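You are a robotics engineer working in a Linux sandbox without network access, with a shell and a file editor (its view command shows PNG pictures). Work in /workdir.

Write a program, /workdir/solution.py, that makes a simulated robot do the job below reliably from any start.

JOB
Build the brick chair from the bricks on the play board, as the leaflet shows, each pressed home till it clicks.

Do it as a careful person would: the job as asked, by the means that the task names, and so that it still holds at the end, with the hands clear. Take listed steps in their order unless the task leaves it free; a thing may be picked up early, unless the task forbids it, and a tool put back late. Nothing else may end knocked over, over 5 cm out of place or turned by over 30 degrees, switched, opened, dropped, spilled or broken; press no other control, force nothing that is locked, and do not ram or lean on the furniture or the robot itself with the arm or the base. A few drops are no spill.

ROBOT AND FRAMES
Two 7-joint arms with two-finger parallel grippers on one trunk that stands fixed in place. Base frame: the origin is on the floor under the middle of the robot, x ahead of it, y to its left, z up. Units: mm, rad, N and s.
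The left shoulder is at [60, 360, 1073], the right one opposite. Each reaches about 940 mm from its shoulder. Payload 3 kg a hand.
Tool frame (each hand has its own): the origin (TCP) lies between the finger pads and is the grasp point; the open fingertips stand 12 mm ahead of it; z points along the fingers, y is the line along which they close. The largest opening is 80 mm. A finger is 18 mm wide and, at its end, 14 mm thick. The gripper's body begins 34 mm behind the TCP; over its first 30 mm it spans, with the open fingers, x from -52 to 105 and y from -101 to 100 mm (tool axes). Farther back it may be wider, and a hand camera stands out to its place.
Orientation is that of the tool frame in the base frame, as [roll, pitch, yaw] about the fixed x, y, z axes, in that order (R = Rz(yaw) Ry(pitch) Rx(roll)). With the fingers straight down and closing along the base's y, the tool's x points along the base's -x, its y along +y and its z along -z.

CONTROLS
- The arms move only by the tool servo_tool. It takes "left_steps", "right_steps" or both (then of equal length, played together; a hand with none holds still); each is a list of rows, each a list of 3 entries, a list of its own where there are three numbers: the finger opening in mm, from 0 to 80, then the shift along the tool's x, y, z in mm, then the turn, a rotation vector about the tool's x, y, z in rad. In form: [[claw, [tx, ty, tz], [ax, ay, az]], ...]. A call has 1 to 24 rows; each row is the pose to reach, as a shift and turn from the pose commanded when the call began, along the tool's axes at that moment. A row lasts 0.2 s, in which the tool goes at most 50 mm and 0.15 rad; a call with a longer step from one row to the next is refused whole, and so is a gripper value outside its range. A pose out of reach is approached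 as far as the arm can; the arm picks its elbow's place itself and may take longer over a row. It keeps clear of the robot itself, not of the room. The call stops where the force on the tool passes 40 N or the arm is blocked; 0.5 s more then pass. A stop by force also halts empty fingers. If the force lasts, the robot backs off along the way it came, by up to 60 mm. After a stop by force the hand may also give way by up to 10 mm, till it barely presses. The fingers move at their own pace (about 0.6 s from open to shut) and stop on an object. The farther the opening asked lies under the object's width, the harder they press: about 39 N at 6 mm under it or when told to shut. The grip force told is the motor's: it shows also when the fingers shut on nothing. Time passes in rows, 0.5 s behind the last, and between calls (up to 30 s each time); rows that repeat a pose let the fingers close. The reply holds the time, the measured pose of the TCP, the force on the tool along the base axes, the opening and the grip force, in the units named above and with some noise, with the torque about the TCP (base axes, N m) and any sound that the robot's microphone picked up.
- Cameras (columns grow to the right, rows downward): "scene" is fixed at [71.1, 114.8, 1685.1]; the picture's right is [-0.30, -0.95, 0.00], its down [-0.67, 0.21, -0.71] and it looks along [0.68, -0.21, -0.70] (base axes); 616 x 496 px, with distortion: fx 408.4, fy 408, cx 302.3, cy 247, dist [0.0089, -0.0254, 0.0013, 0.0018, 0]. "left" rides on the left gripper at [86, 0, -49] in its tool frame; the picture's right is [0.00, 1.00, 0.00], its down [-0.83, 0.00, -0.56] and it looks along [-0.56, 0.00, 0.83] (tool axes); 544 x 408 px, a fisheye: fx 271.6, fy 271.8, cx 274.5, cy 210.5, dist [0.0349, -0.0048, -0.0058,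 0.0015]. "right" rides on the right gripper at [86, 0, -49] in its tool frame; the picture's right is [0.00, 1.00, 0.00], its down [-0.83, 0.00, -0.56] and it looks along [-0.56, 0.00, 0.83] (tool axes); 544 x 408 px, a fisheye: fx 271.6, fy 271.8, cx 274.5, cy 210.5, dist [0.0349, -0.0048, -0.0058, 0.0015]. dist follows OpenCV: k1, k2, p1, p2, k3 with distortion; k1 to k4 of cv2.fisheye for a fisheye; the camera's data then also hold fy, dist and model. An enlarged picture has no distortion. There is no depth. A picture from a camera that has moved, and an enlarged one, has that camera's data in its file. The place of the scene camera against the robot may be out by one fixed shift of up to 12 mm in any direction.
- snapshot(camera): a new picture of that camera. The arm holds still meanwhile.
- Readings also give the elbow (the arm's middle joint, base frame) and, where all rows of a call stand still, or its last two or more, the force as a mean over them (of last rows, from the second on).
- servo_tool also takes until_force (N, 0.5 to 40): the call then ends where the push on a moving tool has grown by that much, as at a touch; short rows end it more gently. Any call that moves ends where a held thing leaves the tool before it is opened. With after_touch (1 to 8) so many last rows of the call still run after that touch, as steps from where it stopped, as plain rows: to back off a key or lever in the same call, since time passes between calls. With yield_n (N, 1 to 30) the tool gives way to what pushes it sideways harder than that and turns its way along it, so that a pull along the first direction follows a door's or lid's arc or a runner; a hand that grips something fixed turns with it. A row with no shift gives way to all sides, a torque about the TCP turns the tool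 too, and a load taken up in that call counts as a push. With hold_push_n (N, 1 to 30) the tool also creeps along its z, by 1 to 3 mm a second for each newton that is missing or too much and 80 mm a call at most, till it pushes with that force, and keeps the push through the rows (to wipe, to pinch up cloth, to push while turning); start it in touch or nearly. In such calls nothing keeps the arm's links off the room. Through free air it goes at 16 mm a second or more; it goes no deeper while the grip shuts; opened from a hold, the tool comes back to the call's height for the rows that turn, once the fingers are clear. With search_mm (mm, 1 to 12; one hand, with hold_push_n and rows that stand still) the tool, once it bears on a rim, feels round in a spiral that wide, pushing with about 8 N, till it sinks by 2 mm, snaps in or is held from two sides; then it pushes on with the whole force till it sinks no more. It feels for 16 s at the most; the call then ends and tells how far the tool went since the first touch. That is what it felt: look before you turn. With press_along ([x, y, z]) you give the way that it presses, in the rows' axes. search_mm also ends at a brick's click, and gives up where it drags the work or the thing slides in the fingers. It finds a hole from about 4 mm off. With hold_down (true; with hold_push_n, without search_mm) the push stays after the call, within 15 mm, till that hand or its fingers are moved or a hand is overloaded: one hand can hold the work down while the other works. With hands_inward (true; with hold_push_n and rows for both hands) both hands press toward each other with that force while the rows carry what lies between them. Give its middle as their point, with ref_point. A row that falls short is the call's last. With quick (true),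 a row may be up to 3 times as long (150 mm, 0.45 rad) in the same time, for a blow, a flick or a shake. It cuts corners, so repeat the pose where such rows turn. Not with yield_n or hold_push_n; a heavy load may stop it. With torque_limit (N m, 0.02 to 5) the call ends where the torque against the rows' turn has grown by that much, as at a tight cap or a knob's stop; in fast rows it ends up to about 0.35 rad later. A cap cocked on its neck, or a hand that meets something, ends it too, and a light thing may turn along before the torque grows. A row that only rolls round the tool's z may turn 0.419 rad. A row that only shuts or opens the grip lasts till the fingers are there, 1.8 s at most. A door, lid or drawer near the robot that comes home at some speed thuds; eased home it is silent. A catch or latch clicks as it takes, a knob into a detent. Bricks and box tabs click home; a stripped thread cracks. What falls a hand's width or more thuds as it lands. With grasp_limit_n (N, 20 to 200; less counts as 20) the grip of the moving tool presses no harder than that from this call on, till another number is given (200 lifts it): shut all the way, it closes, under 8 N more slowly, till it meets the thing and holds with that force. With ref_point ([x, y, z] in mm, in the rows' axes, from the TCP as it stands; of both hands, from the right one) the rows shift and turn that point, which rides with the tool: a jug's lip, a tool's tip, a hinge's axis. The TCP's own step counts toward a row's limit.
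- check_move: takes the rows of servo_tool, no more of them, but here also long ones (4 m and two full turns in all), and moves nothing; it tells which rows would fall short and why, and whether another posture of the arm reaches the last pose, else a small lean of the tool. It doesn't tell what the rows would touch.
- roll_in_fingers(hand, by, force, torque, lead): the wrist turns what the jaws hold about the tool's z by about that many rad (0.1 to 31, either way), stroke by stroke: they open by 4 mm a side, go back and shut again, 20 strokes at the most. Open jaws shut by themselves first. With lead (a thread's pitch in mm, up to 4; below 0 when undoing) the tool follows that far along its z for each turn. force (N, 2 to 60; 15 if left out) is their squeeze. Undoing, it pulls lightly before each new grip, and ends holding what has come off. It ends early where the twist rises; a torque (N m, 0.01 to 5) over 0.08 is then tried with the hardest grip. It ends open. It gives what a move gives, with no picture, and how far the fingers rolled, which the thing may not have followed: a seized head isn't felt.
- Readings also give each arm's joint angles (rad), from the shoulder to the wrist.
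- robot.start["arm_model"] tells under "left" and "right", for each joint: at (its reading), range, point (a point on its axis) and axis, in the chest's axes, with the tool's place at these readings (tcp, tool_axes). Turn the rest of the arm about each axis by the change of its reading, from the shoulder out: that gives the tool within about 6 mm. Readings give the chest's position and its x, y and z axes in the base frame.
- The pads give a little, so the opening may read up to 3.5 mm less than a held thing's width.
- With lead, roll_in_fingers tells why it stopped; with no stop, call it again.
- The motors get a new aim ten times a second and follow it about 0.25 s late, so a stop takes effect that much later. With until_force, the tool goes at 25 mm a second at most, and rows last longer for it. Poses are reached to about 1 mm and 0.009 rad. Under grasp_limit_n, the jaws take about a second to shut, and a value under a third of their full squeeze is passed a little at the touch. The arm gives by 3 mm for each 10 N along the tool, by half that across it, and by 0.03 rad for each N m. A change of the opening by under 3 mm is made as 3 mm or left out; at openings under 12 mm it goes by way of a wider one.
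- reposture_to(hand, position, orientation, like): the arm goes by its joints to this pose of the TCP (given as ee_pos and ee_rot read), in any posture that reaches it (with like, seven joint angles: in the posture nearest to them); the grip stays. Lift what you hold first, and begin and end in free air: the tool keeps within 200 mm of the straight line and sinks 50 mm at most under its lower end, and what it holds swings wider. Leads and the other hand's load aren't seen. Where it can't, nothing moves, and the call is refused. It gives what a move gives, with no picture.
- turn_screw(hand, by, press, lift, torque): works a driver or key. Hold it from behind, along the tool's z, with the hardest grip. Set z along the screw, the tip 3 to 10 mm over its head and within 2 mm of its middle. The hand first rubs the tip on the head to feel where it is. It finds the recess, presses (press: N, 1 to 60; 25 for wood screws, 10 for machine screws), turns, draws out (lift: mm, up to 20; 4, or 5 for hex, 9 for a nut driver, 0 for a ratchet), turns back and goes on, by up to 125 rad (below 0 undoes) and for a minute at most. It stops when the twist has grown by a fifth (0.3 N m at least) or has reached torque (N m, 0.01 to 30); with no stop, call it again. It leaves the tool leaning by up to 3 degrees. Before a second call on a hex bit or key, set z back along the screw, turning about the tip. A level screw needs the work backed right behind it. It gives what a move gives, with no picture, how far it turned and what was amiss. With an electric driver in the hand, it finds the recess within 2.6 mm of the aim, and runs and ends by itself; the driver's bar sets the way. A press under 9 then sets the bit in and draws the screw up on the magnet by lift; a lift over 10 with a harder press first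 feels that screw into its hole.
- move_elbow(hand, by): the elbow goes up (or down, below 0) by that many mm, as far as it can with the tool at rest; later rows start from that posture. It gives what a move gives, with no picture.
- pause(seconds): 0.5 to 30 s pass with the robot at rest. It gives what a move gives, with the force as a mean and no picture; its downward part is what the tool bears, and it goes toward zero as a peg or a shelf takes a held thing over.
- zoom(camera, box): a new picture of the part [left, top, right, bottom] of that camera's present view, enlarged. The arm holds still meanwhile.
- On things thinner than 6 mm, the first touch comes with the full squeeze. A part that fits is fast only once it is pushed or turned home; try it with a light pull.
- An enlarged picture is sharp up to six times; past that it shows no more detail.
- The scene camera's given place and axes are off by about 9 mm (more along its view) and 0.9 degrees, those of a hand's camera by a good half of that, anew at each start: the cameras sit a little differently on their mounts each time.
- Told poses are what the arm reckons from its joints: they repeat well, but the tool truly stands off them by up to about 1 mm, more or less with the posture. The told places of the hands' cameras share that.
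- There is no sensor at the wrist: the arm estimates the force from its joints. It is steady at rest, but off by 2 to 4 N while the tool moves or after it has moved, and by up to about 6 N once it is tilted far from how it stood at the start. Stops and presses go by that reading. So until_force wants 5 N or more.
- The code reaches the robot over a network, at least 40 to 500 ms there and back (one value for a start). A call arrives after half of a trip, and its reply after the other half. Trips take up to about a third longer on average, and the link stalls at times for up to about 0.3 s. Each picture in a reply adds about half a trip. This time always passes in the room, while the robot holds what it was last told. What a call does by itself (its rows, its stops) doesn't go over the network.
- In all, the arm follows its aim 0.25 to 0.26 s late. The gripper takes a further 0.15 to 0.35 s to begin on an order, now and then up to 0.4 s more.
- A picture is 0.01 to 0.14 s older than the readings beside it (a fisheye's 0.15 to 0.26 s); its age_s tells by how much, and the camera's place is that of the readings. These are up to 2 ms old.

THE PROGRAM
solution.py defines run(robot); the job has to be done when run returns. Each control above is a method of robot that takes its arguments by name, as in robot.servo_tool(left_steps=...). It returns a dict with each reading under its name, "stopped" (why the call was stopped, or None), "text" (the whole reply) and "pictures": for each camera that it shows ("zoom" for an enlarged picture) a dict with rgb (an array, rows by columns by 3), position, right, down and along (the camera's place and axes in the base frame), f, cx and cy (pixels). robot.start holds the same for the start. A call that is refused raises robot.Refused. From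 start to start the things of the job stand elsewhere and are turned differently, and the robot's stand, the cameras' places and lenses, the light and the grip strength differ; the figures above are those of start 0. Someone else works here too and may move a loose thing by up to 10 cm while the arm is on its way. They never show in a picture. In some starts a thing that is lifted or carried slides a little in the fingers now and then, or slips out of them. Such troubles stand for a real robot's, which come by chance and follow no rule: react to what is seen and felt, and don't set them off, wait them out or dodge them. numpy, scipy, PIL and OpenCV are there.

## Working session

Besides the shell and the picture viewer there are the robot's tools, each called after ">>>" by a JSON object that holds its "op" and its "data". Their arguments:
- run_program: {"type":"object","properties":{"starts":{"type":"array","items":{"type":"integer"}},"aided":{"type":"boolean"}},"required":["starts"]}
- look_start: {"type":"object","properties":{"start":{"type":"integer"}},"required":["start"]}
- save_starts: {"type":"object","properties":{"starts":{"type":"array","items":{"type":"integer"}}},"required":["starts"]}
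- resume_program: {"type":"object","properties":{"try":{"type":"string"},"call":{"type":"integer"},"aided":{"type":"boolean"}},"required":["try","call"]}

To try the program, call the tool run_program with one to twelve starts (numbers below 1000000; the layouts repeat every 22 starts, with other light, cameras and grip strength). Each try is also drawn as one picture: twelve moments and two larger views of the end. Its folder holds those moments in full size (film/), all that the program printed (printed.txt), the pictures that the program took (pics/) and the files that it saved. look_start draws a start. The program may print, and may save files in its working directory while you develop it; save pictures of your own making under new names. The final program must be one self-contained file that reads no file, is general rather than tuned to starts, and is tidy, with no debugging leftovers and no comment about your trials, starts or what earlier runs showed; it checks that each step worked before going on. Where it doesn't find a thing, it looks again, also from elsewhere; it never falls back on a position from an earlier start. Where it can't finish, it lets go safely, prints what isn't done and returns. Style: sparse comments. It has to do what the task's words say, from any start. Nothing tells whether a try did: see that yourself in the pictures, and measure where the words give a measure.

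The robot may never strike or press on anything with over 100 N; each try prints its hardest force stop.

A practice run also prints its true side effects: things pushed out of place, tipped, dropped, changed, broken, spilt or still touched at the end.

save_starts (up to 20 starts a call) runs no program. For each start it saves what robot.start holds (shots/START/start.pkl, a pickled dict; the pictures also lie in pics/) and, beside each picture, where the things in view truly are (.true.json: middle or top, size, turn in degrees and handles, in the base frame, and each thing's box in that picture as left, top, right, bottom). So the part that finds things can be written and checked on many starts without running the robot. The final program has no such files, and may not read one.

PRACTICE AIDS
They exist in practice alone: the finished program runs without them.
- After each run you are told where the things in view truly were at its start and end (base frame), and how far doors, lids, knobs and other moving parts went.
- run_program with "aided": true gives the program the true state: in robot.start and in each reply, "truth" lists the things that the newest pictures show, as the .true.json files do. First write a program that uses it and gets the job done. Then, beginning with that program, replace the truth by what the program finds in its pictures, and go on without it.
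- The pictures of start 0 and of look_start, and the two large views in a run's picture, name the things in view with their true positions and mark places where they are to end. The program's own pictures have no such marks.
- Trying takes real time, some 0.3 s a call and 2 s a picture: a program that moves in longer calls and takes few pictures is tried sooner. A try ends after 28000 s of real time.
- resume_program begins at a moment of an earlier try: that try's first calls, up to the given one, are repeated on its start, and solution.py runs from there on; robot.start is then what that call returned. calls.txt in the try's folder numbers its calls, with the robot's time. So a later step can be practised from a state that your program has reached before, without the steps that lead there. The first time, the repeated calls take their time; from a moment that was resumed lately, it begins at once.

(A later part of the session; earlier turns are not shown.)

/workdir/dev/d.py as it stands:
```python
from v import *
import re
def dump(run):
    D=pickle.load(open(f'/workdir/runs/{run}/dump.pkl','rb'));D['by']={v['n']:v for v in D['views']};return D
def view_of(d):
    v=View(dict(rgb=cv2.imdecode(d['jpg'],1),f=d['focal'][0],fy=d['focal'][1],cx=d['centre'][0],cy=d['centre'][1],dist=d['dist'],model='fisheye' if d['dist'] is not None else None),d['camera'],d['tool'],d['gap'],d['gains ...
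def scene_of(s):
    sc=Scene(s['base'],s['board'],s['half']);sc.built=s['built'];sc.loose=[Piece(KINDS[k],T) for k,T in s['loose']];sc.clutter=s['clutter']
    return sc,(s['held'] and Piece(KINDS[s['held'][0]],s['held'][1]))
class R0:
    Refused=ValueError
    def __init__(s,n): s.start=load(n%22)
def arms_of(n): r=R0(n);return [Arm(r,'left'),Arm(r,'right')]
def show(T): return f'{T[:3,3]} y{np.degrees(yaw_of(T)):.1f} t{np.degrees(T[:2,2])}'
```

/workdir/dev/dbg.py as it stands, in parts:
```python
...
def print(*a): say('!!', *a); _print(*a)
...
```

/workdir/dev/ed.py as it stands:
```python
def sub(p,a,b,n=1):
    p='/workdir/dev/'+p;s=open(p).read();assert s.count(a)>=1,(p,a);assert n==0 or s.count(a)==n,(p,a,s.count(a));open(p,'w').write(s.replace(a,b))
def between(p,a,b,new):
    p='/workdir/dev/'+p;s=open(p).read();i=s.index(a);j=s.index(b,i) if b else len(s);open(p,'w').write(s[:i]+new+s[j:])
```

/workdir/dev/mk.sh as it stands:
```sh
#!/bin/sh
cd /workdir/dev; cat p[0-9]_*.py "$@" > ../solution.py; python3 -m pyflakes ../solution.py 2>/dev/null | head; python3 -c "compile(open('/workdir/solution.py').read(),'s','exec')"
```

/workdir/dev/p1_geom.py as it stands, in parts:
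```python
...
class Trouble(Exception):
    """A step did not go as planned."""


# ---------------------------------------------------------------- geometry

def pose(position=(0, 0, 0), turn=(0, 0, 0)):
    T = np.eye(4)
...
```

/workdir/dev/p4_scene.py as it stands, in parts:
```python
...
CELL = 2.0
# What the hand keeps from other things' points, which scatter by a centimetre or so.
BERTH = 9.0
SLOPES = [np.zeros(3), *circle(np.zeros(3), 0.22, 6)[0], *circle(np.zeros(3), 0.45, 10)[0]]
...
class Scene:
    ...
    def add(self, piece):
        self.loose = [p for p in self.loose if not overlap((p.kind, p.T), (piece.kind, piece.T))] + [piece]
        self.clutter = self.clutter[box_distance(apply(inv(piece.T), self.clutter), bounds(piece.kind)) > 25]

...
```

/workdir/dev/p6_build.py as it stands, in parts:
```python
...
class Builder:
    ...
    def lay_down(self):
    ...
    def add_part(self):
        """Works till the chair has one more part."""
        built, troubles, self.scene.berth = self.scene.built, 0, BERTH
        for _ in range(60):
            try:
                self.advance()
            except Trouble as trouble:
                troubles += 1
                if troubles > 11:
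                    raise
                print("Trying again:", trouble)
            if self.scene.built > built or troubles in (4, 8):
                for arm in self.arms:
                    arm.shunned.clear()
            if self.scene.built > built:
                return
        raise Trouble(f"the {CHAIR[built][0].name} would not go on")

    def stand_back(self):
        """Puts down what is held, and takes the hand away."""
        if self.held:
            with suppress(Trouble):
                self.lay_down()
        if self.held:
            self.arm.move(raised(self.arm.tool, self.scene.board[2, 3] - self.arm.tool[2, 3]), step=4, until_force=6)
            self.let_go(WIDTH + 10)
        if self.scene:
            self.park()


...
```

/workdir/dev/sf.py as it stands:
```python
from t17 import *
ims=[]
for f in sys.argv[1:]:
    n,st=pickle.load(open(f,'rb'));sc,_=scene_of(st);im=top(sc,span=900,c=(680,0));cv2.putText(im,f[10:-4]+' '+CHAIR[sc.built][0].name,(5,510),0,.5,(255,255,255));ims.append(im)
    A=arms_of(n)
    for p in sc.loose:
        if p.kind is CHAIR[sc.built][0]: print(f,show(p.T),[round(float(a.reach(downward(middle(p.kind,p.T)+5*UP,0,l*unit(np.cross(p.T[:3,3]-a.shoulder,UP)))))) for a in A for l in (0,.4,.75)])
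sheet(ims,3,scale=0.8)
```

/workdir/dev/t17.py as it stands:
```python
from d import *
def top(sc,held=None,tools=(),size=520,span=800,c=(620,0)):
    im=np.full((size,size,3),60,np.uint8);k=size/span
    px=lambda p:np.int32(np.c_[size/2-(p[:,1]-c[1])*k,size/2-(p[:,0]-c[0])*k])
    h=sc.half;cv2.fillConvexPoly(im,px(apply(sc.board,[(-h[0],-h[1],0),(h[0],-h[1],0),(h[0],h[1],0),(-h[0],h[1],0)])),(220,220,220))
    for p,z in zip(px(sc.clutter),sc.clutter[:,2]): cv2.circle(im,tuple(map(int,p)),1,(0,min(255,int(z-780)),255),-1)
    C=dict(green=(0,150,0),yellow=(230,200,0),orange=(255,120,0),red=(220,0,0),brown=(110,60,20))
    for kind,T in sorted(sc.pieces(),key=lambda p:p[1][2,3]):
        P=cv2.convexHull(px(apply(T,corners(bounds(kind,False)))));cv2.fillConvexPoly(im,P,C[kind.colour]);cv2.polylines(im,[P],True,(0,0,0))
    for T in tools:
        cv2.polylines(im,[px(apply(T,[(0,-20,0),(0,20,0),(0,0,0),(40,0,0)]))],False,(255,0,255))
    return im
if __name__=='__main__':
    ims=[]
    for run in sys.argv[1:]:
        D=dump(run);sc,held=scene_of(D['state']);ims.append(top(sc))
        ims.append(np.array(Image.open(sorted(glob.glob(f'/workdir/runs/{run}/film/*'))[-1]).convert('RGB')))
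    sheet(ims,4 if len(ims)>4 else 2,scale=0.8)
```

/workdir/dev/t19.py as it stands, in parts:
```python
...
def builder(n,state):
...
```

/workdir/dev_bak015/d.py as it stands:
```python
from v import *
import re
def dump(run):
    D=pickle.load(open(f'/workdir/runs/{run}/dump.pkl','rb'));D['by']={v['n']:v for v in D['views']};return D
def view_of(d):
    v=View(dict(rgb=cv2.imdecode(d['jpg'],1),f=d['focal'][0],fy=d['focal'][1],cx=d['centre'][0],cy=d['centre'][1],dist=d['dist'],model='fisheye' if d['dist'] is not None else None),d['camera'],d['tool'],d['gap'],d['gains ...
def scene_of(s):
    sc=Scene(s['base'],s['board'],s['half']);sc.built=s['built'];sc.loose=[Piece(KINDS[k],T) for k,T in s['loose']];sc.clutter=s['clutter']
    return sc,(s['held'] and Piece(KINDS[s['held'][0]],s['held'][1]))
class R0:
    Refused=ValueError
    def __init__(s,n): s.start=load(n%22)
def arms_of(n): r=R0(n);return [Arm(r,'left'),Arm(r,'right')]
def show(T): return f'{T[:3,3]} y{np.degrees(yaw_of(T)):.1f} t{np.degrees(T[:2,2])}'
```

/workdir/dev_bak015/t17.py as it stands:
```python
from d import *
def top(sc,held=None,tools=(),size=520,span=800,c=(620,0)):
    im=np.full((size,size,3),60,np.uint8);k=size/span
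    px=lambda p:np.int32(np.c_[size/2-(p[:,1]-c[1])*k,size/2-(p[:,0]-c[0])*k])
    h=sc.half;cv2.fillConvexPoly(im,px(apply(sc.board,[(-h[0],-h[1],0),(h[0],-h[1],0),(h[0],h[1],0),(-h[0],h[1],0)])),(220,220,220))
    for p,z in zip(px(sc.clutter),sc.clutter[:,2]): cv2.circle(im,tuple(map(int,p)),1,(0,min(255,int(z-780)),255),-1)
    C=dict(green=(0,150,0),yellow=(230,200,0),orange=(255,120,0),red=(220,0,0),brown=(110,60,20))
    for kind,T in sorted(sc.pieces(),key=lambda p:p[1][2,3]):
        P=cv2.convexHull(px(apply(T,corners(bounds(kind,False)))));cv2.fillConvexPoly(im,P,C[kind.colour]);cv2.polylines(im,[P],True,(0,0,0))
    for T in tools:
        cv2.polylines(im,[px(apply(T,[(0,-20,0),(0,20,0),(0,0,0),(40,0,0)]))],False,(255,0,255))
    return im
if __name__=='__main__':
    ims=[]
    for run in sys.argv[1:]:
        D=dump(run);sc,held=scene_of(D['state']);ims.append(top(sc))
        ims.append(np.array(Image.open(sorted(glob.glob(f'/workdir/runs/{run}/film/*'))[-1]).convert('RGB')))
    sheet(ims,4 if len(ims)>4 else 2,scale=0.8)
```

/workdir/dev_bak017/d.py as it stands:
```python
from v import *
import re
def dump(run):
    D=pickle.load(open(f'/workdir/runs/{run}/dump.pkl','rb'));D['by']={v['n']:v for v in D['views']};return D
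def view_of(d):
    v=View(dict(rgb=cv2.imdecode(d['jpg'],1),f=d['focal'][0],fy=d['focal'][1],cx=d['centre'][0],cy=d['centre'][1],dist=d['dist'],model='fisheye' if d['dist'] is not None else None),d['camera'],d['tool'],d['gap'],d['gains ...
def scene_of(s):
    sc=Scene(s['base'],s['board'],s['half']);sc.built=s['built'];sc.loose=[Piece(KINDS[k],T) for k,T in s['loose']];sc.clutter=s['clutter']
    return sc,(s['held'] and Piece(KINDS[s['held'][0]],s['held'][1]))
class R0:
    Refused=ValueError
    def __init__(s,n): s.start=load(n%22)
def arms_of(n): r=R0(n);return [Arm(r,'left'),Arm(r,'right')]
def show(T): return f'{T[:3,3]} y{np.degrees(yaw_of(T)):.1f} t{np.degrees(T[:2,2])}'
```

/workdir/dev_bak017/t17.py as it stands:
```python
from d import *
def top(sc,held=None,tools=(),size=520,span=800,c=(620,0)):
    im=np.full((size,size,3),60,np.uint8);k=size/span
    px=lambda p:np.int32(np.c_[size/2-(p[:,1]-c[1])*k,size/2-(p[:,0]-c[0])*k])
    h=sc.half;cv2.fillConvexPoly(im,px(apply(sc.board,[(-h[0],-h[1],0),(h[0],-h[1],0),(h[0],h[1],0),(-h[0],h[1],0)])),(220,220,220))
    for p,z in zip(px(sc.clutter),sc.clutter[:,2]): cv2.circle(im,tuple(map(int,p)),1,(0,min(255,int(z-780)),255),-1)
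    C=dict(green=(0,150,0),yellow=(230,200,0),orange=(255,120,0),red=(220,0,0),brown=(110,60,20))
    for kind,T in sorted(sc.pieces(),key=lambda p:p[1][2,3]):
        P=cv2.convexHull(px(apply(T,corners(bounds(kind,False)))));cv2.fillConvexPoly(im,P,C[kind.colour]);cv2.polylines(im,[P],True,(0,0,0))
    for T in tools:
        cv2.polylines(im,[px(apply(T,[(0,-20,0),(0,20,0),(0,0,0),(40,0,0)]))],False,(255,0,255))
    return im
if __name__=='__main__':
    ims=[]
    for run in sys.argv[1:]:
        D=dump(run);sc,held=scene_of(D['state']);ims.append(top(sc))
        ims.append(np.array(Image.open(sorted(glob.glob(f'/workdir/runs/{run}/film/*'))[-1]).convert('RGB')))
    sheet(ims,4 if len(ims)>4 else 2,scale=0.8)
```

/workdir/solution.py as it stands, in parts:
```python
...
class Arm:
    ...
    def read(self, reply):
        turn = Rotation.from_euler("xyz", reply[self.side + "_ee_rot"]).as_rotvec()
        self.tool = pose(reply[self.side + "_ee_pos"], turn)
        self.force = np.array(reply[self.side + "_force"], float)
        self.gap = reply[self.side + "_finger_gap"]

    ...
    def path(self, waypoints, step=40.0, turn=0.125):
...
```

```bash
cd /workdir/dev; cat > /tmp/e.py <<'E'
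import sys;sys.path.insert(0,'/workdir/dev')
from ed import *
sub('p1_geom.py','''    """A step did not go as planned."""
''','''    """A step did not go as planned."""


# A poor picture can also leave a fit with nothing to work on.
SETBACKS = (Trouble, ValueError, IndexError, cv2.error)
''')
sub('p6_build.py',"""            except Trouble as trouble:
                troubles += 1
""","""            except SETBACKS as trouble:
                troubles += 1
""")
sub('p6_build.py',"""    except Trouble as trouble:
        left =""","""    except SETBACKS as trouble:
        left =""")
sub('p6_build.py',"""            with suppress(Trouble):
                self.lay_down()""","""            with suppress(*SETBACKS):
                self.lay_down()""")
sub('p6_build.py',"""    with suppress(Trouble):
        builder.stand_back()""","""    with suppress(*SETBACKS):
        builder.stand_back()""")
sub('p4_scene.py',"# What the hand keeps from other things' points, which scatter by a centimetre or so.\n","# The hand's distance from the points seen on other things; it shrinks where a piece lies close to them.\n")
E
python /tmp/e.py; ./mk.sh; python - <<'E'
import ast,re,collections
s=open('/workdir/solution.py').read();t=ast.parse(s)
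names=set()
for n in ast.walk(t):
    if isinstance(n,(ast.FunctionDef,ast.ClassDef)): names.add(n.name)
    if isinstance(n,(ast.Import,ast.ImportFrom)): names|={a.asname or a.name for a in n.names}
    if isinstance(n,ast.Attribute) and isinstance(n.ctx,ast.Store): names.add(n.attr)
for n in t.body:
    if isinstance(n,ast.Assign): names|={x.id for tg in n.targets for x in ast.walk(tg) if isinstance(x,ast.Name)}
print([n for n in names if len(re.findall(r'\b'+n+r'\b',s))<2])
for f in ast.walk(t):
    if isinstance(f,ast.FunctionDef):
        st={x.id for x in ast.walk(f) if isinstance(x,ast.Name) and isinstance(x.ctx,ast.Store)}|{a.arg for a in f.args.args}
        ld={x.id for x in ast.walk(f) if isinstance(x,ast.Name) and isinstance(x.ctx,ast.Load)}
        if st-ld-{'_','self'}: print(f.name,st-ld-{'_','self'})
print(max(map(len,s.split('\n'))),len(s.split('\n')),sum('#' in l for l in s.split('\n')))
E
grep -n "#" ../solution.py | cut -c1-150;  grep -c " ok " /tmp/r_new.txt /tmp/r_moved.txt; grep -h FAIL /tmp/r_new.txt /tmp/r_moved.txt | cut -c1-200; tail -1 /tmp/r_new.txt
```

```text
['run']
130 1868 22
31:# The leaflet's order: kind, its middle in studs (x towards the chair's front), its layer in plates, quarter turns.
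43:# A poor picture can also leave a fit with nothing to work on.
47:# ---------------------------------------------------------------- geometry
204:# ---------------------------------------------------------------- pictures
300:# Hue in degrees, saturation, and brightness against the board.
323:# ---------------------------------------------------------------- fitting edge models
427:    # Studs repeat, so a fit may sit a whole stud off, or crosswise on the bare base plate.
471:# ---------------------------------------------------------------- camera calibration on the fingers
473:# Straight edges of one shut finger, and the front edge of the gripper's body, in the tool frame.
507:# ---------------------------------------------------------------- arms
513:# Rounded edges make a held piece look farther from the camera than it is.
684:# ---------------------------------------------------------------- what lies on the table
688:# The hand's distance from the points seen on other things; it shrinks where a piece lies close to them.
954:# ---------------------------------------------------------------- planning
958:# Gripper's body, camera, and wrist, for y >= 0 in the tool frame.
1024:    # A square brick that has tumbled is taken by its middle, leaning as far towards its studs as can be.
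1278:# ---------------------------------------------------------------- building
1297:    # ---- moving about
1334:    # ---- looking
1508:    # ---- handling
1660:                # Where a piece went home tells how this arm's camera errs.
1778:    # ---- the job
/tmp/r_new.txt:34
/tmp/r_moved.txt:51
new 314 st 63 FAIL the yellow 2x8 brick would not go on 91s 1 2 3 4 Lo6 Lo6 Dy8 Ly8 5 Lo6 Lo6 Lo6 Lo6 Lo6 Lo6 Lo6 Lo6 Lo6 Lo6 Lo6 Lo6 Lo6 Lo6 Lo6 Lo6 Lo6 Lo6 Lo6 Lo6 Lo6 Lo6 Lo6 Lo6 Lo6 Lo6 Lo6 Lo6 Lo
new 334 st 44 ok 63s 1 2 3 Ly8 Lb2 4 Ly8 Ly8 Ly2 5 6 7 Ly2 8 Ly2 9 10 Lo6 11 12 13 14
```

```bash
cd /workdir/dev; mkdir -p ../dev_bak023; cp p[0-9]_*.py ../solution.py ../dev_bak023/; pkill -f sim.py; export OMP_NUM_THREADS=1; (timeout 1700 python sim.py new 'range(335,380)' > /tmp/r_new.txt 2>&1 &) ; (timeout 1700 python sim.py moved 'range(351,420)' > /tmp/r_moved.txt 2>&1 &)
```

```text
(no output)
```

>>> {"op": "run_program", "data": {"starts": [5016,5017,5018,5019,5020,5021,5022,5023,5024,5025,5026]}}

```text
start 5016: the program ran to its end; ended at 1013 s after 694 calls; force stops 1, the hardest at 40 N; side effects: none; picture: runs/023_start5016/film.png
truly, at the start (base frame, mm): green base plate middle [532.0, -51.0, 794.0], turned -27.0 degrees; brown two-by-two brick middle [658.0, -1.0, 801.0], turned -9.0 degrees; brown two-by-two brick middle [772.0, -174.0, 801.0], turned 124.0 degrees; brown two-by-two brick middle [648.0, 223.0, 801.0], turned 158.0 degrees; brown two-by-two brick middle [724.0, 178.0, 801.0], turned 64.0 degrees; yellow two-by-eight brick middle [844.0, -139.0, 801.0], turned 160.0 degrees; yellow two-by-eight brick middle [653.0, 87.0, 801.0], turned 133.0 degrees; red two-by-six building plate middle [556.0,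 183.0, 794.0], turned 136.0 degrees; red two-by-six building plate middle [683.0, 136.0, 794.0], turned -42.0 degrees; yellow two-by-two brick middle [723.0, -76.0, 801.0], turned 82.0 degrees; yellow two-by-two brick middle [560.0, 330.0, 792.0], turned 141.0 degrees; orange two-by-six building plate middle [432.0, 65.0, 794.0], turned -45.0 degrees; yellow two-by-two brick middle [627.0, -203.0, 796.0], turned -116.0 degrees; yellow two-by-two brick middle [682.0, -129.0, 801.0], turned 79.0 degrees; orange two-by-six brick middle [448.0, 129.0, 801.0], turned -31.0 degrees; tennis ball middle [664.0, 378.0, 813.0], turned -45.0 degrees
truly, at the end (base frame, mm): green base plate middle [572.0, 7.0, 794.0], turned -25.0 degrees; brown two-by-two brick middle [581.0, -51.0, 807.0], turned -25.0 degrees; brown two-by-two brick middle [523.0, -23.0, 807.0], turned 155.0 degrees; brown two-by-two brick middle [564.0, 64.0, 807.0], turned -25.0 degrees; brown two-by-two brick middle [622.0, 36.0, 807.0], turned -115.0 degrees; yellow two-by-eight brick middle [544.0, 20.0, 826.0], turned -115.0 degrees; yellow two-by-eight brick middle [601.0, -7.0, 826.0], turned 65.0 degrees; red two-by-six building plate middle [572.0, 7.0, 839.0], turned 155.0 degrees; red two-by-six building plate middle [593.0, 50.0, 839.0], turned -25.0 degrees; yellow two-by-two brick middle [581.0, -51.0, 846.0], turned 65.0 degrees; yellow two-by-two brick middle [581.0, -51.0, 871.0], turned -25.0 degrees; orange two-by-six building plate middle [552.0, -37.0, 858.0], turned -25.0 degrees; yellow two-by-two brick middle [523.0, -23.0, 846.0], turned -115.0 degrees; yellow two-by-two brick middle [523.0, -23.0, 871.0], turned -25.0 degrees; orange two-by-six brick middle [552.0, -37.0, 890.0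], turned -25.0 degrees
truly, parts that move: storage box left latch turns from 0 (shut) to 120 (open) degrees: -0 at the start, -0 to -0 on the way, -0 at the end
The chair is built.

start 5017: the program ran to its end; ended at 976 s after 707 calls; force stops 1, the hardest at 40 N; side effects: none; picture: runs/023_start5017/film.png
truly, at the start (base frame, mm): green base plate middle [491.0, 61.0, 794.0], turned -92.0 degrees; brown two-by-two brick middle [599.0, 83.0, 801.0], turned 147.0 degrees; brown two-by-two brick middle [552.0, -34.0, 801.0], turned -134.0 degrees; brown two-by-two brick middle [645.0, -9.0, 801.0], turned -150.0 degrees; brown two-by-two brick middle [671.0, 88.0, 801.0], turned 74.0 degrees; yellow two-by-eight brick middle [547.0, -191.0, 801.0], turned 86.0 degrees; yellow two-by-eight brick middle [529.0, 162.0, 801.0], turned 1.0 degrees; red two-by-six building plate middle [625.0, 241.0, 794.0], turned 89.0 degrees; red two-by-six building plate middle [684.0, 185.0, 794.0], turned 90.0 degrees; yellow two-by-two brick middle [393.0, -121.0, 796.0], turned -84.0 degrees; yellow two-by-two brick middle [410.0, 283.0, 797.0], turned 20.0 degrees; orange two-by-six building plate middle [678.0, 338.0, 785.0], turned 0.0 degrees; yellow two-by-two brick middle [774.0, 155.0, 797.0], turned -103.0 degrees; yellow two-by-two brick middle [630.0, -156.0, 801.0], turned -168.0 degrees; orange two-by-six brick middle [550.0, 300.0, 801.0], turned 75.0 degrees; storage box left latch middle [769.0, -236.0, 926.0], turned to -0.0 degrees (shut 0.0, open 120.0)
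truly, at the end (base frame, mm): green base plate middle [500.0, 59.0, 794.0], turned -91.0 degrees; brown two-by-two brick middle [547.0, 26.0, 807.0], turned 89.0 degrees; brown two-by-two brick middle [453.0, 93.0, 807.0], turned -91.0 degrees; brown two-by-two brick middle [549.0, 90.0, 807.0], turned 179.0 degrees; brown two-by-two brick middle [451.0, 29.0, 807.0], turned 89.0 degrees; yellow two-by-eight brick middle [499.0, 27.0, 826.0], turned 179.0 degrees; yellow two-by-eight brick middle [501.0, 91.0, 826.0], turned -1.0 degrees; red two-by-six building plate middle [500.0, 59.0, 839.0], turned 89.0 degrees; red two-by-six building plate middle [452.0, 61.0, 839.0], turned 89.0 degrees; yellow two-by-two brick middle [547.0, 26.0, 846.0], turned -1.0 degrees; yellow two-by-two brick middle [549.0, 90.0, 871.0], turned -1.0 degrees; orange two-by-six building plate middle [548.0, 58.0, 858.0], turned -91.0 degrees; yellow two-by-two brick middle [547.0, 26.0, 871.0], turned 179.0 degrees; yellow two-by-two brick middle [549.0, 90.0, 845.0], turned -91.0 degrees; orange two-by-six brick middle [548.0, 58.0, 890.0], turned 89.0 degrees
truly, parts that move: storage box left latch turns from 0 (shut) to 120 (open) degrees: -0 at the start, -0 to -0 on the way, -0 at the end
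The chair is built.

start 5018: the program ran to its end; ended at 1086 s after 845 calls; force stops 0; side effects: none; picture: runs/023_start5018/film.png
truly, at the start (base frame, mm): green base plate middle [620.0, -69.0, 794.0], turned -44.0 degrees; brown two-by-two brick middle [568.0, -3.0, 801.0], turned 112.0 degrees; brown two-by-two brick middle [753.0, -101.0, 801.0], turned 71.0 degrees; brown two-by-two brick middle [552.0, 257.0, 792.0], turned -144.0 degrees; brown two-by-two brick middle [816.0, -184.0, 801.0], turned 61.0 degrees; yellow two-by-eight brick middle [855.0, -114.0, 801.0], turned -32.0 degrees; yellow two-by-eight brick middle [639.0, 216.0, 801.0], turned 5.0 degrees; red two-by-six building plate middle [577.0, 151.0, 794.0], turned 137.0 degrees; red two-by-six building plate middle [742.0, 141.0, 794.0], turned 12.0 degrees; yellow two-by-two brick middle [745.0, -232.0, 801.0], turned -43.0 degrees; yellow two-by-two brick middle [604.0, 42.0, 801.0], turned 177.0 degrees; orange two-by-six building plate middle [423.0, 86.0, 794.0], turned -52.0 degrees; yellow two-by-two brick middle [708.0, -154.0, 801.0], turned 50.0 degrees; yellow two-by-two brick middle [806.0, -256.0, 797.0], turned 121.0 degrees; orange two-by-six brick middle [500.0, 129.0, 801.0], turned 168.0 degrees; tennis ball middle [694.0, 331.0, 813.0], turned -32.0 degrees
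truly, at the end (base frame, mm): green base plate middle [623.0, -69.0, 794.0], turned -45.0 degrees; brown two-by-two brick middle [612.0, -126.0, 807.0], turned 135.0 degrees; brown two-by-two brick middle [680.0, -57.0, 807.0], turned 45.0 degrees; brown two-by-two brick middle [567.0, -81.0, 807.0], turned -135.0 degrees; brown two-by-two brick middle [634.0, -12.0, 807.0], turned 45.0 degrees; yellow two-by-eight brick middle [646.0, -92.0, 826.0], turned 45.0 degrees; yellow two-by-eight brick middle [600.0, -47.0, 826.0], turned -135.0 degrees; red two-by-six building plate middle [657.0, -35.0, 839.0], turned 135.0 degrees; red two-by-six building plate middle [623.0, -69.0, 839.0], turned -45.0 degrees; yellow two-by-two brick middle [612.0, -126.0, 846.0], turned -45.0 degrees; yellow two-by-two brick middle [612.0, -126.0, 871.0], turned 135.0 degrees; orange two-by-six building plate middle [589.0, -103.0, 858.0], turned -45.0 degrees; yellow two-by-two brick middle [567.0, -81.0, 846.0], turned -45.0 degrees; yellow two-by-two brick middle [567.0, -81.0, 871.0], turned -135.0 degrees; orange two-by-six brick middle [590.0, -103.0, 890.0], turned 135.0 degrees; charging stand middle [495.0, 566.0, 826.0], turned -45.0 degrees
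truly, parts that move: storage box left latch turns from 0 (shut) to 120 (open) degrees: -0 at the start, -0 to -0 on the way, -0 at the end; puzzle cube top layer turns from 0 (shut) to 360 (open) degrees: -0 at the start, -0 to -0 on the way, -0 at the end
Trying again: the red 2x6 plate is not where it was seen
The chair is built.

start 5019: the program ran to its end; ended at 1047 s after 665 calls; force stops 0; side effects: none; picture: runs/023_start5019/film.png
truly, at the start (base frame, mm): green base plate middle [632.0, -197.0, 794.0], turned -56.0 degrees; brown two-by-two brick middle [424.0, -68.0, 801.0], turned 51.0 degrees; brown two-by-two brick middle [774.0, -220.0, 801.0], turned -92.0 degrees; brown two-by-two brick middle [445.0, -3.0, 797.0], turned -61.0 degrees; brown two-by-two brick middle [730.0, -344.0, 801.0], turned 143.0 degrees; yellow two-by-eight brick middle [880.0, -288.0, 801.0], turned 125.0 degrees; yellow two-by-eight brick middle [789.0, 69.0, 798.0], turned -69.0 degrees; red two-by-six building plate middle [721.0, -69.0, 794.0], turned -111.0 degrees; red two-by-six building plate middle [896.0, -120.0, 794.0], turned -77.0 degrees; yellow two-by-two brick middle [726.0, -254.0, 801.0], turned -154.0 degrees; yellow two-by-two brick middle [578.0, -82.0, 801.0], turned -66.0 degrees; orange two-by-six building plate middle [522.0, -129.0, 794.0], turned -39.0 degrees; yellow two-by-two brick middle [786.0, -145.0, 801.0], turned -1.0 degrees; yellow two-by-two brick middle [783.0, -361.0, 801.0], turned -139.0 degrees; orange two-by-six brick middle [632.0, 4.0, 801.0], turned -17.0 degrees; tennis ball middle [709.0, 235.0, 813.0], turned -57.0 degrees
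truly, at the end (base frame, mm): green base plate middle [653.0, -173.0, 794.0], turned -57.0 degrees; brown two-by-two brick middle [595.0, -173.0, 807.0], turned 33.0 degrees; brown two-by-two brick middle [631.0, -226.0, 807.0], turned -147.0 degrees; brown two-by-two brick middle [676.0, -120.0, 807.0], turned -147.0 degrees; brown two-by-two brick middle [711.0, -173.0, 807.0], turned -147.0 degrees; yellow two-by-eight brick middle [636.0, -146.0, 826.0], turned -147.0 degrees; yellow two-by-eight brick middle [671.0, -200.0, 826.0], turned -147.0 degrees; red two-by-six building plate middle [693.0, -147.0, 839.0], turned -57.0 degrees; red two-by-six building plate middle [653.0, -173.0, 839.0], turned -57.0 degrees; yellow two-by-two brick middle [631.0, -226.0, 845.0], turned 123.0 degrees; yellow two-by-two brick middle [631.0, -226.0, 871.0], turned 34.0 degrees; orange two-by-six building plate middle [613.0, -199.0, 858.0], turned -57.0 degrees; yellow two-by-two brick middle [596.0, -173.0, 871.0], turned 33.0 degrees; yellow two-by-two brick middle [595.0, -173.0, 846.0], turned -147.0 degrees; orange two-by-six brick middle [613.0, -199.0, 890.0], turned -57.0 degrees; charging stand middle [530.0, 460.0, 826.0], turned -45.0 degrees
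truly, parts that move: storage box left latch turns from 0 (shut) to 120 (open) degrees: -0 at the start, -0 to -0 on the way, -0 at the end
Trying again: the red 2x6 plate lies less handy than it seemed
The chair is built.

start 5020: the program ran to its end; ended at 680 s after 559 calls; force stops 0; side effects: none; picture: runs/023_start5020/film.png
truly, at the start (base frame, mm): green base plate middle [578.0, -27.0, 794.0], turned -46.0 degrees; brown two-by-two brick middle [503.0, 42.0, 801.0], turned -131.0 degrees; brown two-by-two brick middle [473.0, -15.0, 801.0], turned -150.0 degrees; brown two-by-two brick middle [650.0, 185.0, 801.0], turned 64.0 degrees; brown two-by-two brick middle [722.0, 155.0, 801.0], turned 41.0 degrees; yellow two-by-eight brick middle [820.0, -101.0, 801.0], turned 156.0 degrees; yellow two-by-eight brick middle [638.0, 97.0, 801.0], turned 132.0 degrees; red two-by-six building plate middle [530.0, 252.0, 794.0], turned 27.0 degrees; red two-by-six building plate middle [612.0, 239.0, 794.0], turned -137.0 degrees; yellow two-by-two brick middle [773.0, -156.0, 801.0], turned 16.0 degrees; yellow two-by-two brick middle [562.0, 162.0, 801.0], turned 73.0 degrees; orange two-by-six building plate middle [376.0, 107.0, 794.0], turned -72.0 degrees; yellow two-by-two brick middle [735.0, -45.0, 801.0], turned -168.0 degrees; yellow two-by-two brick middle [827.0, 30.0, 801.0], turned -141.0 degrees; orange two-by-six brick middle [459.0, 117.0, 801.0], turned -47.0 degrees; tennis ball middle [663.0, 388.0, 813.0], turned -48.0 degrees
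truly, at the end (base frame, mm): green base plate middle [585.0, -37.0, 794.0], turned -46.0 degrees; brown two-by-two brick middle [529.0, -47.0, 807.0], turned -136.0 degrees; brown two-by-two brick middle [573.0, -93.0, 807.0], turned -136.0 degrees; brown two-by-two brick middle [642.0, -27.0, 807.0], turned 44.0 degrees; brown two-by-two brick middle [598.0, 20.0, 807.0], turned 44.0 degrees; yellow two-by-eight brick middle [563.0, -13.0, 826.0], turned -136.0 degrees; yellow two-by-eight brick middle [607.0, -60.0, 826.0], turned 44.0 degrees; red two-by-six building plate middle [585.0, -37.0, 839.0], turned 134.0 degrees; red two-by-six building plate middle [620.0, -3.0, 839.0], turned -46.0 degrees; yellow two-by-two brick middle [529.0, -47.0, 845.0], turned 44.0 degrees; yellow two-by-two brick middle [573.0, -93.0, 845.0], turned 44.0 degrees; orange two-by-six building plate middle [551.0, -70.0, 858.0], turned -46.0 degrees; yellow two-by-two brick middle [573.0, -93.0, 871.0], turned 44.0 degrees; yellow two-by-two brick middle [529.0, -47.0, 871.0], turned -136.0 degrees; orange two-by-six brick middle [551.0, -70.0, 890.0], turned -46.0 degrees; charging stand middle [459.0, 601.0, 826.0], turned -45.0 degrees
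truly, parts that move: storage box left latch turns from 0 (shut) to 120 (open) degrees: -0 at the start, -0 to -0 on the way, -0 at the end
The chair is built.

start 5021: the program ran to its end; ended at 689 s after 643 calls; force stops 0; side effects: none; picture: runs/023_start5021/film.png
truly, at the start (base frame, mm): green base plate middle [662.0, -172.0, 794.0], turned -51.0 degrees; brown two-by-two brick middle [729.0, -283.0, 801.0], turned 24.0 degrees; brown two-by-two brick middle [840.0, -286.0, 801.0], turned -115.0 degrees; brown two-by-two brick middle [446.0, -80.0, 797.0], turned 7.0 degrees; brown two-by-two brick middle [780.0, 52.0, 801.0], turned 59.0 degrees; yellow two-by-eight brick middle [921.0, -237.0, 801.0], turned -43.0 degrees; yellow two-by-eight brick middle [714.0, -35.0, 801.0], turned 134.0 degrees; red two-by-six building plate middle [799.0, -5.0, 794.0], turned -133.0 degrees; red two-by-six building plate middle [614.0, 175.0, 791.0], turned -144.0 degrees; yellow two-by-two brick middle [829.0, -168.0, 801.0], turned 69.0 degrees; yellow two-by-two brick middle [687.0, 161.0, 801.0], turned 140.0 degrees; orange two-by-six building plate middle [533.0, 81.0, 793.0], turned 68.0 degrees; yellow two-by-two brick middle [699.0, -334.0, 796.0], turned 154.0 degrees; yellow two-by-two brick middle [794.0, -219.0, 801.0], turned -7.0 degrees; orange two-by-six brick middle [611.0, -58.0, 801.0], turned -120.0 degrees; tennis ball middle [746.0, 236.0, 813.0], turned -25.0 degrees
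truly, at the end (base frame, mm): green base plate middle [672.0, -168.0, 794.0], turned -53.0 degrees; brown two-by-two brick middle [653.0, -222.0, 807.0], turned 37.0 degrees; brown two-by-two brick middle [614.0, -172.0, 807.0], turned -143.0 degrees; brown two-by-two brick middle [730.0, -164.0, 807.0], turned -53.0 degrees; brown two-by-two brick middle [691.0, -113.0, 807.0], turned 37.0 degrees; yellow two-by-eight brick middle [692.0, -193.0, 826.0], turned -143.0 degrees; yellow two-by-eight brick middle [653.0, -142.0, 826.0], turned 37.0 degrees; red two-by-six building plate middle [710.0, -139.0, 839.0], turned -53.0 degrees; red two-by-six building plate middle [672.0, -168.0, 839.0], turned -53.0 degrees; yellow two-by-two brick middle [654.0, -222.0, 871.0], turned -53.0 degrees; yellow two-by-two brick middle [615.0, -172.0, 871.0], turned 127.0 degrees; orange two-by-six building plate middle [634.0, -197.0, 858.0], turned 127.0 degrees; yellow two-by-two brick middle [654.0, -222.0, 846.0], turned 127.0 degrees; yellow two-by-two brick middle [615.0, -172.0, 846.0], turned 38.0 degrees; orange two-by-six brick middle [634.0, -197.0, 891.0], turned -52.0 degrees; charging stand middle [530.0, 460.0, 826.0], turned -45.0 degrees
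truly, parts that move: scale tare button slides from 0 (shut) to 2 (open) mm: -0 at the start, -0 to -0 on the way, -0 at the end; storage box left latch turns from 0 (shut) to 120 (open) degrees: -0 at the start, -0 to -0 on the way, -0 at the end
The chair is built.

start 5022: the program ran to its end; ended at 905 s after 624 calls; force stops 0; side effects: none; picture: runs/023_start5022/film.png
truly, at the start (base frame, mm): green base plate middle [636.0, -104.0, 794.0], turned -49.0 degrees; brown two-by-two brick middle [515.0, -76.0, 801.0], turned -88.0 degrees; brown two-by-two brick middle [684.0, -171.0, 801.0], turned 136.0 degrees; brown two-by-two brick middle [614.0, -10.0, 801.0], turned 21.0 degrees; brown two-by-two brick middle [805.0, -251.0, 801.0], turned 163.0 degrees; yellow two-by-eight brick middle [887.0, -174.0, 801.0], turned -110.0 degrees; yellow two-by-eight brick middle [897.0, -47.0, 801.0], turned 34.0 degrees; red two-by-six building plate middle [561.0, 131.0, 794.0], turned 175.0 degrees; red two-by-six building plate middle [684.0, 78.0, 794.0], turned 73.0 degrees; yellow two-by-two brick middle [767.0, -300.0, 801.0], turned 157.0 degrees; yellow two-by-two brick middle [782.0, 147.0, 798.0], turned 24.0 degrees; orange two-by-six building plate middle [448.0, 4.0, 794.0], turned 0.0 degrees; yellow two-by-two brick middle [714.0, -25.0, 801.0], turned -64.0 degrees; yellow two-by-two brick middle [774.0, -124.0, 801.0], turned 148.0 degrees; orange two-by-six brick middle [525.0, 46.0, 801.0], turned -51.0 degrees; tennis ball middle [774.0, 321.0, 813.0], turned -38.0 degrees
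truly, at the end (base frame, mm): green base plate middle [651.0, -105.0, 794.0], turned -49.0 degrees; brown two-by-two brick middle [667.0, -49.0, 807.0], turned -49.0 degrees; brown two-by-two brick middle [636.0, -161.0, 807.0], turned 41.0 degrees; brown two-by-two brick middle [708.0, -98.0, 807.0], turned -49.0 degrees; brown two-by-two brick middle [594.0, -112.0, 807.0], turned 131.0 degrees; yellow two-by-eight brick middle [672.0, -129.0, 826.0], turned 41.0 degrees; yellow two-by-eight brick middle [630.0, -81.0, 826.0], turned -139.0 degrees; red two-by-six building plate middle [688.0, -74.0, 839.0], turned 131.0 degrees; red two-by-six building plate middle [651.0, -105.0, 839.0], turned 131.0 degrees; yellow two-by-two brick middle [594.0, -112.0, 845.0], turned 131.0 degrees; yellow two-by-two brick middle [636.0, -161.0, 845.0], turned -49.0 degrees; orange two-by-six building plate middle [615.0, -136.0, 858.0], turned -49.0 degrees; yellow two-by-two brick middle [594.0, -112.0, 871.0], turned 41.0 degrees; yellow two-by-two brick middle [636.0, -161.0, 871.0], turned 41.0 degrees; orange two-by-six brick middle [615.0, -136.0, 890.0], turned -49.0 degrees; charging stand middle [530.0, 530.0, 826.0], turned -45.0 degrees
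truly, parts that move: storage box left latch turns from 0 (shut) to 120 (open) degrees: -0 at the start, -0 to -0 on the way, -0 at the end
The chair is built.

start 5023: the program ran to its end; ended at 1237 s after 1081 calls; force stops 1, the hardest at 40 N; side effects: none; picture: runs/023_start5023/film.png
truly, at the start (base frame, mm): green base plate middle [631.0, -83.0, 794.0], turned -43.0 degrees; brown two-by-two brick middle [575.0, -14.0, 801.0], turned -46.0 degrees; brown two-by-two brick middle [717.0, -241.0, 801.0], turned 58.0 degrees; brown two-by-two brick middle [562.0, 191.0, 801.0], turned 46.0 degrees; brown two-by-two brick middle [770.0, 168.0, 796.0], turned 49.0 degrees; yellow two-by-eight brick middle [841.0, -97.0, 801.0], turned 136.0 degrees; yellow two-by-eight brick middle [715.0, 35.0, 801.0], turned -104.0 degrees; red two-by-six building plate middle [671.0, 166.0, 794.0], turned -161.0 degrees; red two-by-six building plate middle [868.0, 2.0, 794.0], turned -95.0 degrees; yellow two-by-two brick middle [715.0, -135.0, 801.0], turned -131.0 degrees; yellow two-by-two brick middle [412.0, 26.0, 801.0], turned 29.0 degrees; orange two-by-six building plate middle [497.0, -68.0, 793.0], turned 137.0 degrees; yellow two-by-two brick middle [813.0, -195.0, 801.0], turned -28.0 degrees; yellow two-by-two brick middle [655.0, -188.0, 801.0], turned -72.0 degrees; orange two-by-six brick middle [544.0, 71.0, 801.0], turned -12.0 degrees; tennis ball middle [707.0, 362.0, 813.0], turned -57.0 degrees
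truly, at the end (base frame, mm): green base plate middle [647.0, -98.0, 794.0], turned -38.0 degrees; brown two-by-two brick middle [642.0, -156.0, 807.0], turned -38.0 degrees; brown two-by-two brick middle [702.0, -80.0, 807.0], turned 52.0 degrees; brown two-by-two brick middle [592.0, -116.0, 807.0], turned 52.0 degrees; brown two-by-two brick middle [651.0, -41.0, 807.0], turned -38.0 degrees; yellow two-by-eight brick middle [622.0, -78.0, 826.0], turned 52.0 degrees; yellow two-by-eight brick middle [672.0, -118.0, 826.0], turned -128.0 degrees; red two-by-six building plate middle [647.0, -98.0, 839.0], turned 142.0 degrees; red two-by-six building plate middle [677.0, -60.0, 839.0], turned 142.0 degrees; yellow two-by-two brick middle [592.0, -116.0, 871.0], turned -38.0 degrees; yellow two-by-two brick middle [643.0, -156.0, 871.0], turned -38.0 degrees; orange two-by-six building plate middle [617.0, -136.0, 858.0], turned 142.0 degrees; yellow two-by-two brick middle [643.0, -156.0, 846.0], turned -38.0 degrees; yellow two-by-two brick middle [592.0, -116.0, 846.0], turned -128.0 degrees; orange two-by-six brick middle [617.0, -136.0, 891.0], turned -38.0 degrees; charging stand middle [495.0, 566.0, 826.0], turned -45.0 degrees
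Trying again: the brown 2x2 brick does not slip over its studs
Trying again: the orange 2x6 plate lies less handy than it seemed
The chair is built.

start 5024: the program ran to its end; ended at 755 s after 559 calls; force stops 1, the hardest at 40 N; side effects: none; picture: runs/023_start5024/film.png
truly, at the start (base frame, mm): green base plate middle [617.0, -128.0, 794.0], turned -48.0 degrees; brown two-by-two brick middle [530.0, 55.0, 801.0], turned -151.0 degrees; brown two-by-two brick middle [697.0, -197.0, 801.0], turned 134.0 degrees; brown two-by-two brick middle [519.0, -106.0, 801.0], turned 155.0 degrees; brown two-by-two brick middle [605.0, -1.0, 801.0], turned 111.0 degrees; yellow two-by-eight brick middle [841.0, -205.0, 801.0], turned 152.0 degrees; yellow two-by-eight brick middle [741.0, -14.0, 801.0], turned 5.0 degrees; red two-by-six building plate middle [616.0, 214.0, 794.0], turned -15.0 degrees; red two-by-six building plate middle [672.0, 94.0, 794.0], turned 133.0 degrees; yellow two-by-two brick middle [781.0, -291.0, 801.0], turned 145.0 degrees; yellow two-by-two brick middle [643.0, -232.0, 801.0], turned -31.0 degrees; orange two-by-six building plate middle [491.0, -14.0, 794.0], turned 96.0 degrees; yellow two-by-two brick middle [696.0, -315.0, 801.0], turned 91.0 degrees; yellow two-by-two brick middle [752.0, -224.0, 801.0], turned 75.0 degrees; orange two-by-six brick middle [375.0, 2.0, 797.0], turned 47.0 degrees; tennis ball middle [714.0, 301.0, 813.0], turned -55.0 degrees
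truly, at the end (base frame, mm): green base plate middle [630.0, -125.0, 794.0], turned -47.0 degrees; brown two-by-two brick middle [687.0, -116.0, 807.0], turned -137.0 degrees; brown two-by-two brick middle [573.0, -134.0, 807.0], turned 133.0 degrees; brown two-by-two brick middle [644.0, -69.0, 807.0], turned 133.0 degrees; brown two-by-two brick middle [616.0, -181.0, 807.0], turned 43.0 degrees; yellow two-by-eight brick middle [608.0, -101.0, 826.0], turned -137.0 degrees; yellow two-by-eight brick middle [652.0, -149.0, 826.0], turned 43.0 degrees; red two-by-six building plate middle [665.0, -93.0, 839.0], turned -47.0 degrees; red two-by-six building plate middle [630.0, -125.0, 839.0], turned 133.0 degrees; yellow two-by-two brick middle [616.0, -181.0, 871.0], turned 132.0 degrees; yellow two-by-two brick middle [616.0, -181.0, 846.0], turned -47.0 degrees; orange two-by-six building plate middle [595.0, -157.0, 858.0], turned 133.0 degrees; yellow two-by-two brick middle [573.0, -134.0, 845.0], turned 133.0 degrees; yellow two-by-two brick middle [573.0, -134.0, 871.0], turned -47.0 degrees; orange two-by-six brick middle [595.0, -157.0, 890.0], turned 133.0 degrees; charging stand middle [495.0, 495.0, 826.0], turned -45.0 degrees
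truly, parts that move: storage box left latch turns from 0 (shut) to 120 (open) degrees: -0 at the start, -0 to -0 on the way, -0 at the end
The chair is built.

start 5025: the program ran to its end; ended at 782 s after 664 calls; force stops 0; side effects: none; picture: runs/023_start5025/film.png
truly, at the start (base frame, mm): green base plate middle [552.0, -106.0, 794.0], turned -17.0 degrees; brown two-by-two brick middle [730.0, 122.0, 801.0], turned -52.0 degrees; brown two-by-two brick middle [658.0, -259.0, 801.0], turned 180.0 degrees; brown two-by-two brick middle [554.0, 94.0, 801.0], turned 15.0 degrees; brown two-by-two brick middle [686.0, -209.0, 801.0], turned -121.0 degrees; yellow two-by-eight brick middle [813.0, -60.0, 801.0], turned -47.0 degrees; yellow two-by-eight brick middle [697.0, -10.0, 801.0], turned -113.0 degrees; red two-by-six building plate middle [470.0, 154.0, 793.0], turned -69.0 degrees; red two-by-six building plate middle [647.0, 110.0, 794.0], turned -27.0 degrees; yellow two-by-two brick middle [767.0, -246.0, 801.0], turned -117.0 degrees; yellow two-by-two brick middle [600.0, 236.0, 801.0], turned -178.0 degrees; orange two-by-six building plate middle [452.0, -17.0, 794.0], turned 140.0 degrees; yellow two-by-two brick middle [774.0, -176.0, 801.0], turned 72.0 degrees; yellow two-by-two brick middle [642.0, -181.0, 801.0], turned 44.0 degrees; orange two-by-six brick middle [463.0, 46.0, 801.0], turned -46.0 degrees; tennis ball middle [689.0, 327.0, 813.0], turned -64.0 degrees
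truly, at the end (base frame, mm): green base plate middle [589.0, -61.0, 794.0], turned -14.0 degrees; brown two-by-two brick middle [570.0, -7.0, 807.0], turned -14.0 degrees; brown two-by-two brick middle [546.0, -100.0, 807.0], turned 166.0 degrees; brown two-by-two brick middle [608.0, -116.0, 807.0], turned -14.0 degrees; brown two-by-two brick middle [632.0, -23.0, 807.0], turned -14.0 degrees; yellow two-by-eight brick middle [558.0, -53.0, 826.0], turned -104.0 degrees; yellow two-by-eight brick middle [620.0, -69.0, 826.0], turned -104.0 degrees; red two-by-six building plate middle [601.0, -15.0, 839.0], turned -14.0 degrees; red two-by-six building plate middle [589.0, -61.0, 839.0], turned -14.0 degrees; yellow two-by-two brick middle [608.0, -116.0, 871.0], turned -105.0 degrees; yellow two-by-two brick middle [608.0, -116.0, 845.0], turned 75.0 degrees; orange two-by-six building plate middle [577.0, -108.0, 858.0], turned 165.0 degrees; yellow two-by-two brick middle [547.0, -100.0, 845.0], turned 75.0 degrees; yellow two-by-two brick middle [547.0, -100.0, 871.0], turned -15.0 degrees; orange two-by-six brick middle [578.0, -108.0, 890.0], turned -15.0 degrees; charging stand middle [459.0, 531.0, 826.0], turned -45.0 degrees
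truly, parts that move: storage box left latch turns from 0 (shut) to 120 (open) degrees: -0 at the start, -0 to -0 on the way, -0 at the end
Trying again: the yellow 2x2 brick is no longer between the fingers
The chair is built.

start 5026: the program ran to its end; ended at 998 s after 837 calls; force stops 0; side effects: none; picture: runs/023_start5026/film.png
truly, at the start (base frame, mm): green base plate middle [584.0, -96.0, 794.0], turned -45.0 degrees; brown two-by-two brick middle [422.0, 97.0, 801.0], turned 68.0 degrees; brown two-by-two brick middle [581.0, -228.0, 792.0], turned 47.0 degrees; brown two-by-two brick middle [638.0, 199.0, 801.0], turned -117.0 degrees; brown two-by-two brick middle [741.0, -111.0, 801.0], turned -60.0 degrees; yellow two-by-eight brick middle [839.0, -171.0, 801.0], turned 45.0 degrees; yellow two-by-eight brick middle [643.0, 28.0, 801.0], turned 133.0 degrees; red two-by-six building plate middle [531.0, 8.0, 794.0], turned -31.0 degrees; red two-by-six building plate middle [627.0, 129.0, 794.0], turned 136.0 degrees; yellow two-by-two brick middle [742.0, -26.0, 801.0], turned -143.0 degrees; yellow two-by-two brick middle [717.0, 164.0, 797.0], turned 135.0 degrees; orange two-by-six building plate middle [388.0, -3.0, 794.0], turned -25.0 degrees; yellow two-by-two brick middle [726.0, -173.0, 801.0], turned -67.0 degrees; yellow two-by-two brick middle [766.0, -237.0, 801.0], turned -43.0 degrees; orange two-by-six brick middle [735.0, 78.0, 801.0], turned -102.0 degrees; tennis ball middle [649.0, 313.0, 813.0], turned -8.0 degrees
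truly, at the end (base frame, mm): green base plate middle [590.0, -104.0, 794.0], turned -46.0 degrees; brown two-by-two brick middle [647.0, -94.0, 807.0], turned 44.0 degrees; brown two-by-two brick middle [578.0, -161.0, 807.0], turned 44.0 degrees; brown two-by-two brick middle [602.0, -48.0, 807.0], turned -136.0 degrees; brown two-by-two brick middle [534.0, -115.0, 807.0], turned -46.0 degrees; yellow two-by-eight brick middle [568.0, -82.0, 826.0], turned 44.0 degrees; yellow two-by-eight brick middle [613.0, -127.0, 826.0], turned 44.0 degrees; red two-by-six building plate middle [625.0, -71.0, 839.0], turned -46.0 degrees; red two-by-six building plate middle [590.0, -104.0, 839.0], turned 134.0 degrees; yellow two-by-two brick middle [578.0, -161.0, 846.0], turned -136.0 degrees; yellow two-by-two brick middle [534.0, -115.0, 871.0], turned 44.0 degrees; orange two-by-six building plate middle [556.0, -138.0, 858.0], turned -46.0 degrees; yellow two-by-two brick middle [534.0, -115.0, 846.0], turned -136.0 degrees; yellow two-by-two brick middle [578.0, -161.0, 871.0], turned -45.0 degrees; orange two-by-six brick middle [556.0, -138.0, 890.0], turned -46.0 degrees; charging stand middle [459.0, 531.0, 826.0], turned -45.0 degrees
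truly, parts that move: storage box left latch turns from 0 (shut) to 120 (open) degrees: -0 at the start, -0 to -0 on the way, -0 at the end
Trying again: the brown 2x2 brick is not where it was seen
The chair is built.
```

```bash
cd /workdir; grep -c " ok " /tmp/r_new.txt /tmp/r_moved.txt; grep -h FAIL /tmp/r_new.txt /tmp/r_moved.txt | cut -c1-220; cmp solution.py runs/023_start5023/solution.py && echo same
```

```text
/tmp/r_new.txt:25
/tmp/r_moved.txt:28
new 335 st 46 FAIL [the red 2x6 plate cannot be moved] 521s Ly8 Lb2 Dg8 1 2 3 4 Ly2 Lo6 Lo6 5 6 7 [the red 2x6 plate cannot be moved] S [the red 2x6 plate cannot be moved] S [the red 2x6 plate cannot be moved] S [the red
moved 358 st 13 FAIL [the yellow 2x2 brick cannot be moved] 100s Dg8 1 2 3 4 Lr6 5 6 7 8 Ly2 Ly2 9 10 11 12 [the yellow 2x2 brick cannot be moved] S [the yellow 2x2 brick cannot be moved] S [the yellow 2x2 brick cannot b
moved 369 st 53 FAIL [there is no free spot for the yellow 2x2 brick] 97s Dg8 1 2 3 4 [there is no free spot for the yellow 2x2 brick] S [there is no free spot for the yellow 2x2 brick] S [there is no free spot for the y
same
```

```bash
cd /workdir/dev; export OMP_NUM_THREADS=1; python sf.py /tmp/fail_new_335.pkl /tmp/fail_moved_358.pkl /tmp/fail_moved_369.pkl
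```

```text
/tmp/fail_new_335.pkl [411.    42.17 777.81] y-79.9 t[0. 0.] [226, 226, 226, 202, 202, 202]
/tmp/fail_moved_358.pkl [842.62 177.21 778.84] y93.7 t[-0.09 -0.5 ] [0, 65, 92, -145, -78, -48]
/tmp/fail_moved_369.pkl [817.31 -61.   788.6 ] y132.7 t[-0.6  -0.48] [-62, 5, 34, -10, 57, 85]
/tmp/fail_moved_369.pkl [700.15 -10.62 788.43] y67.0 t[ 0.19 -0.39] [64, 130, 156, 75, 140, 166]
```

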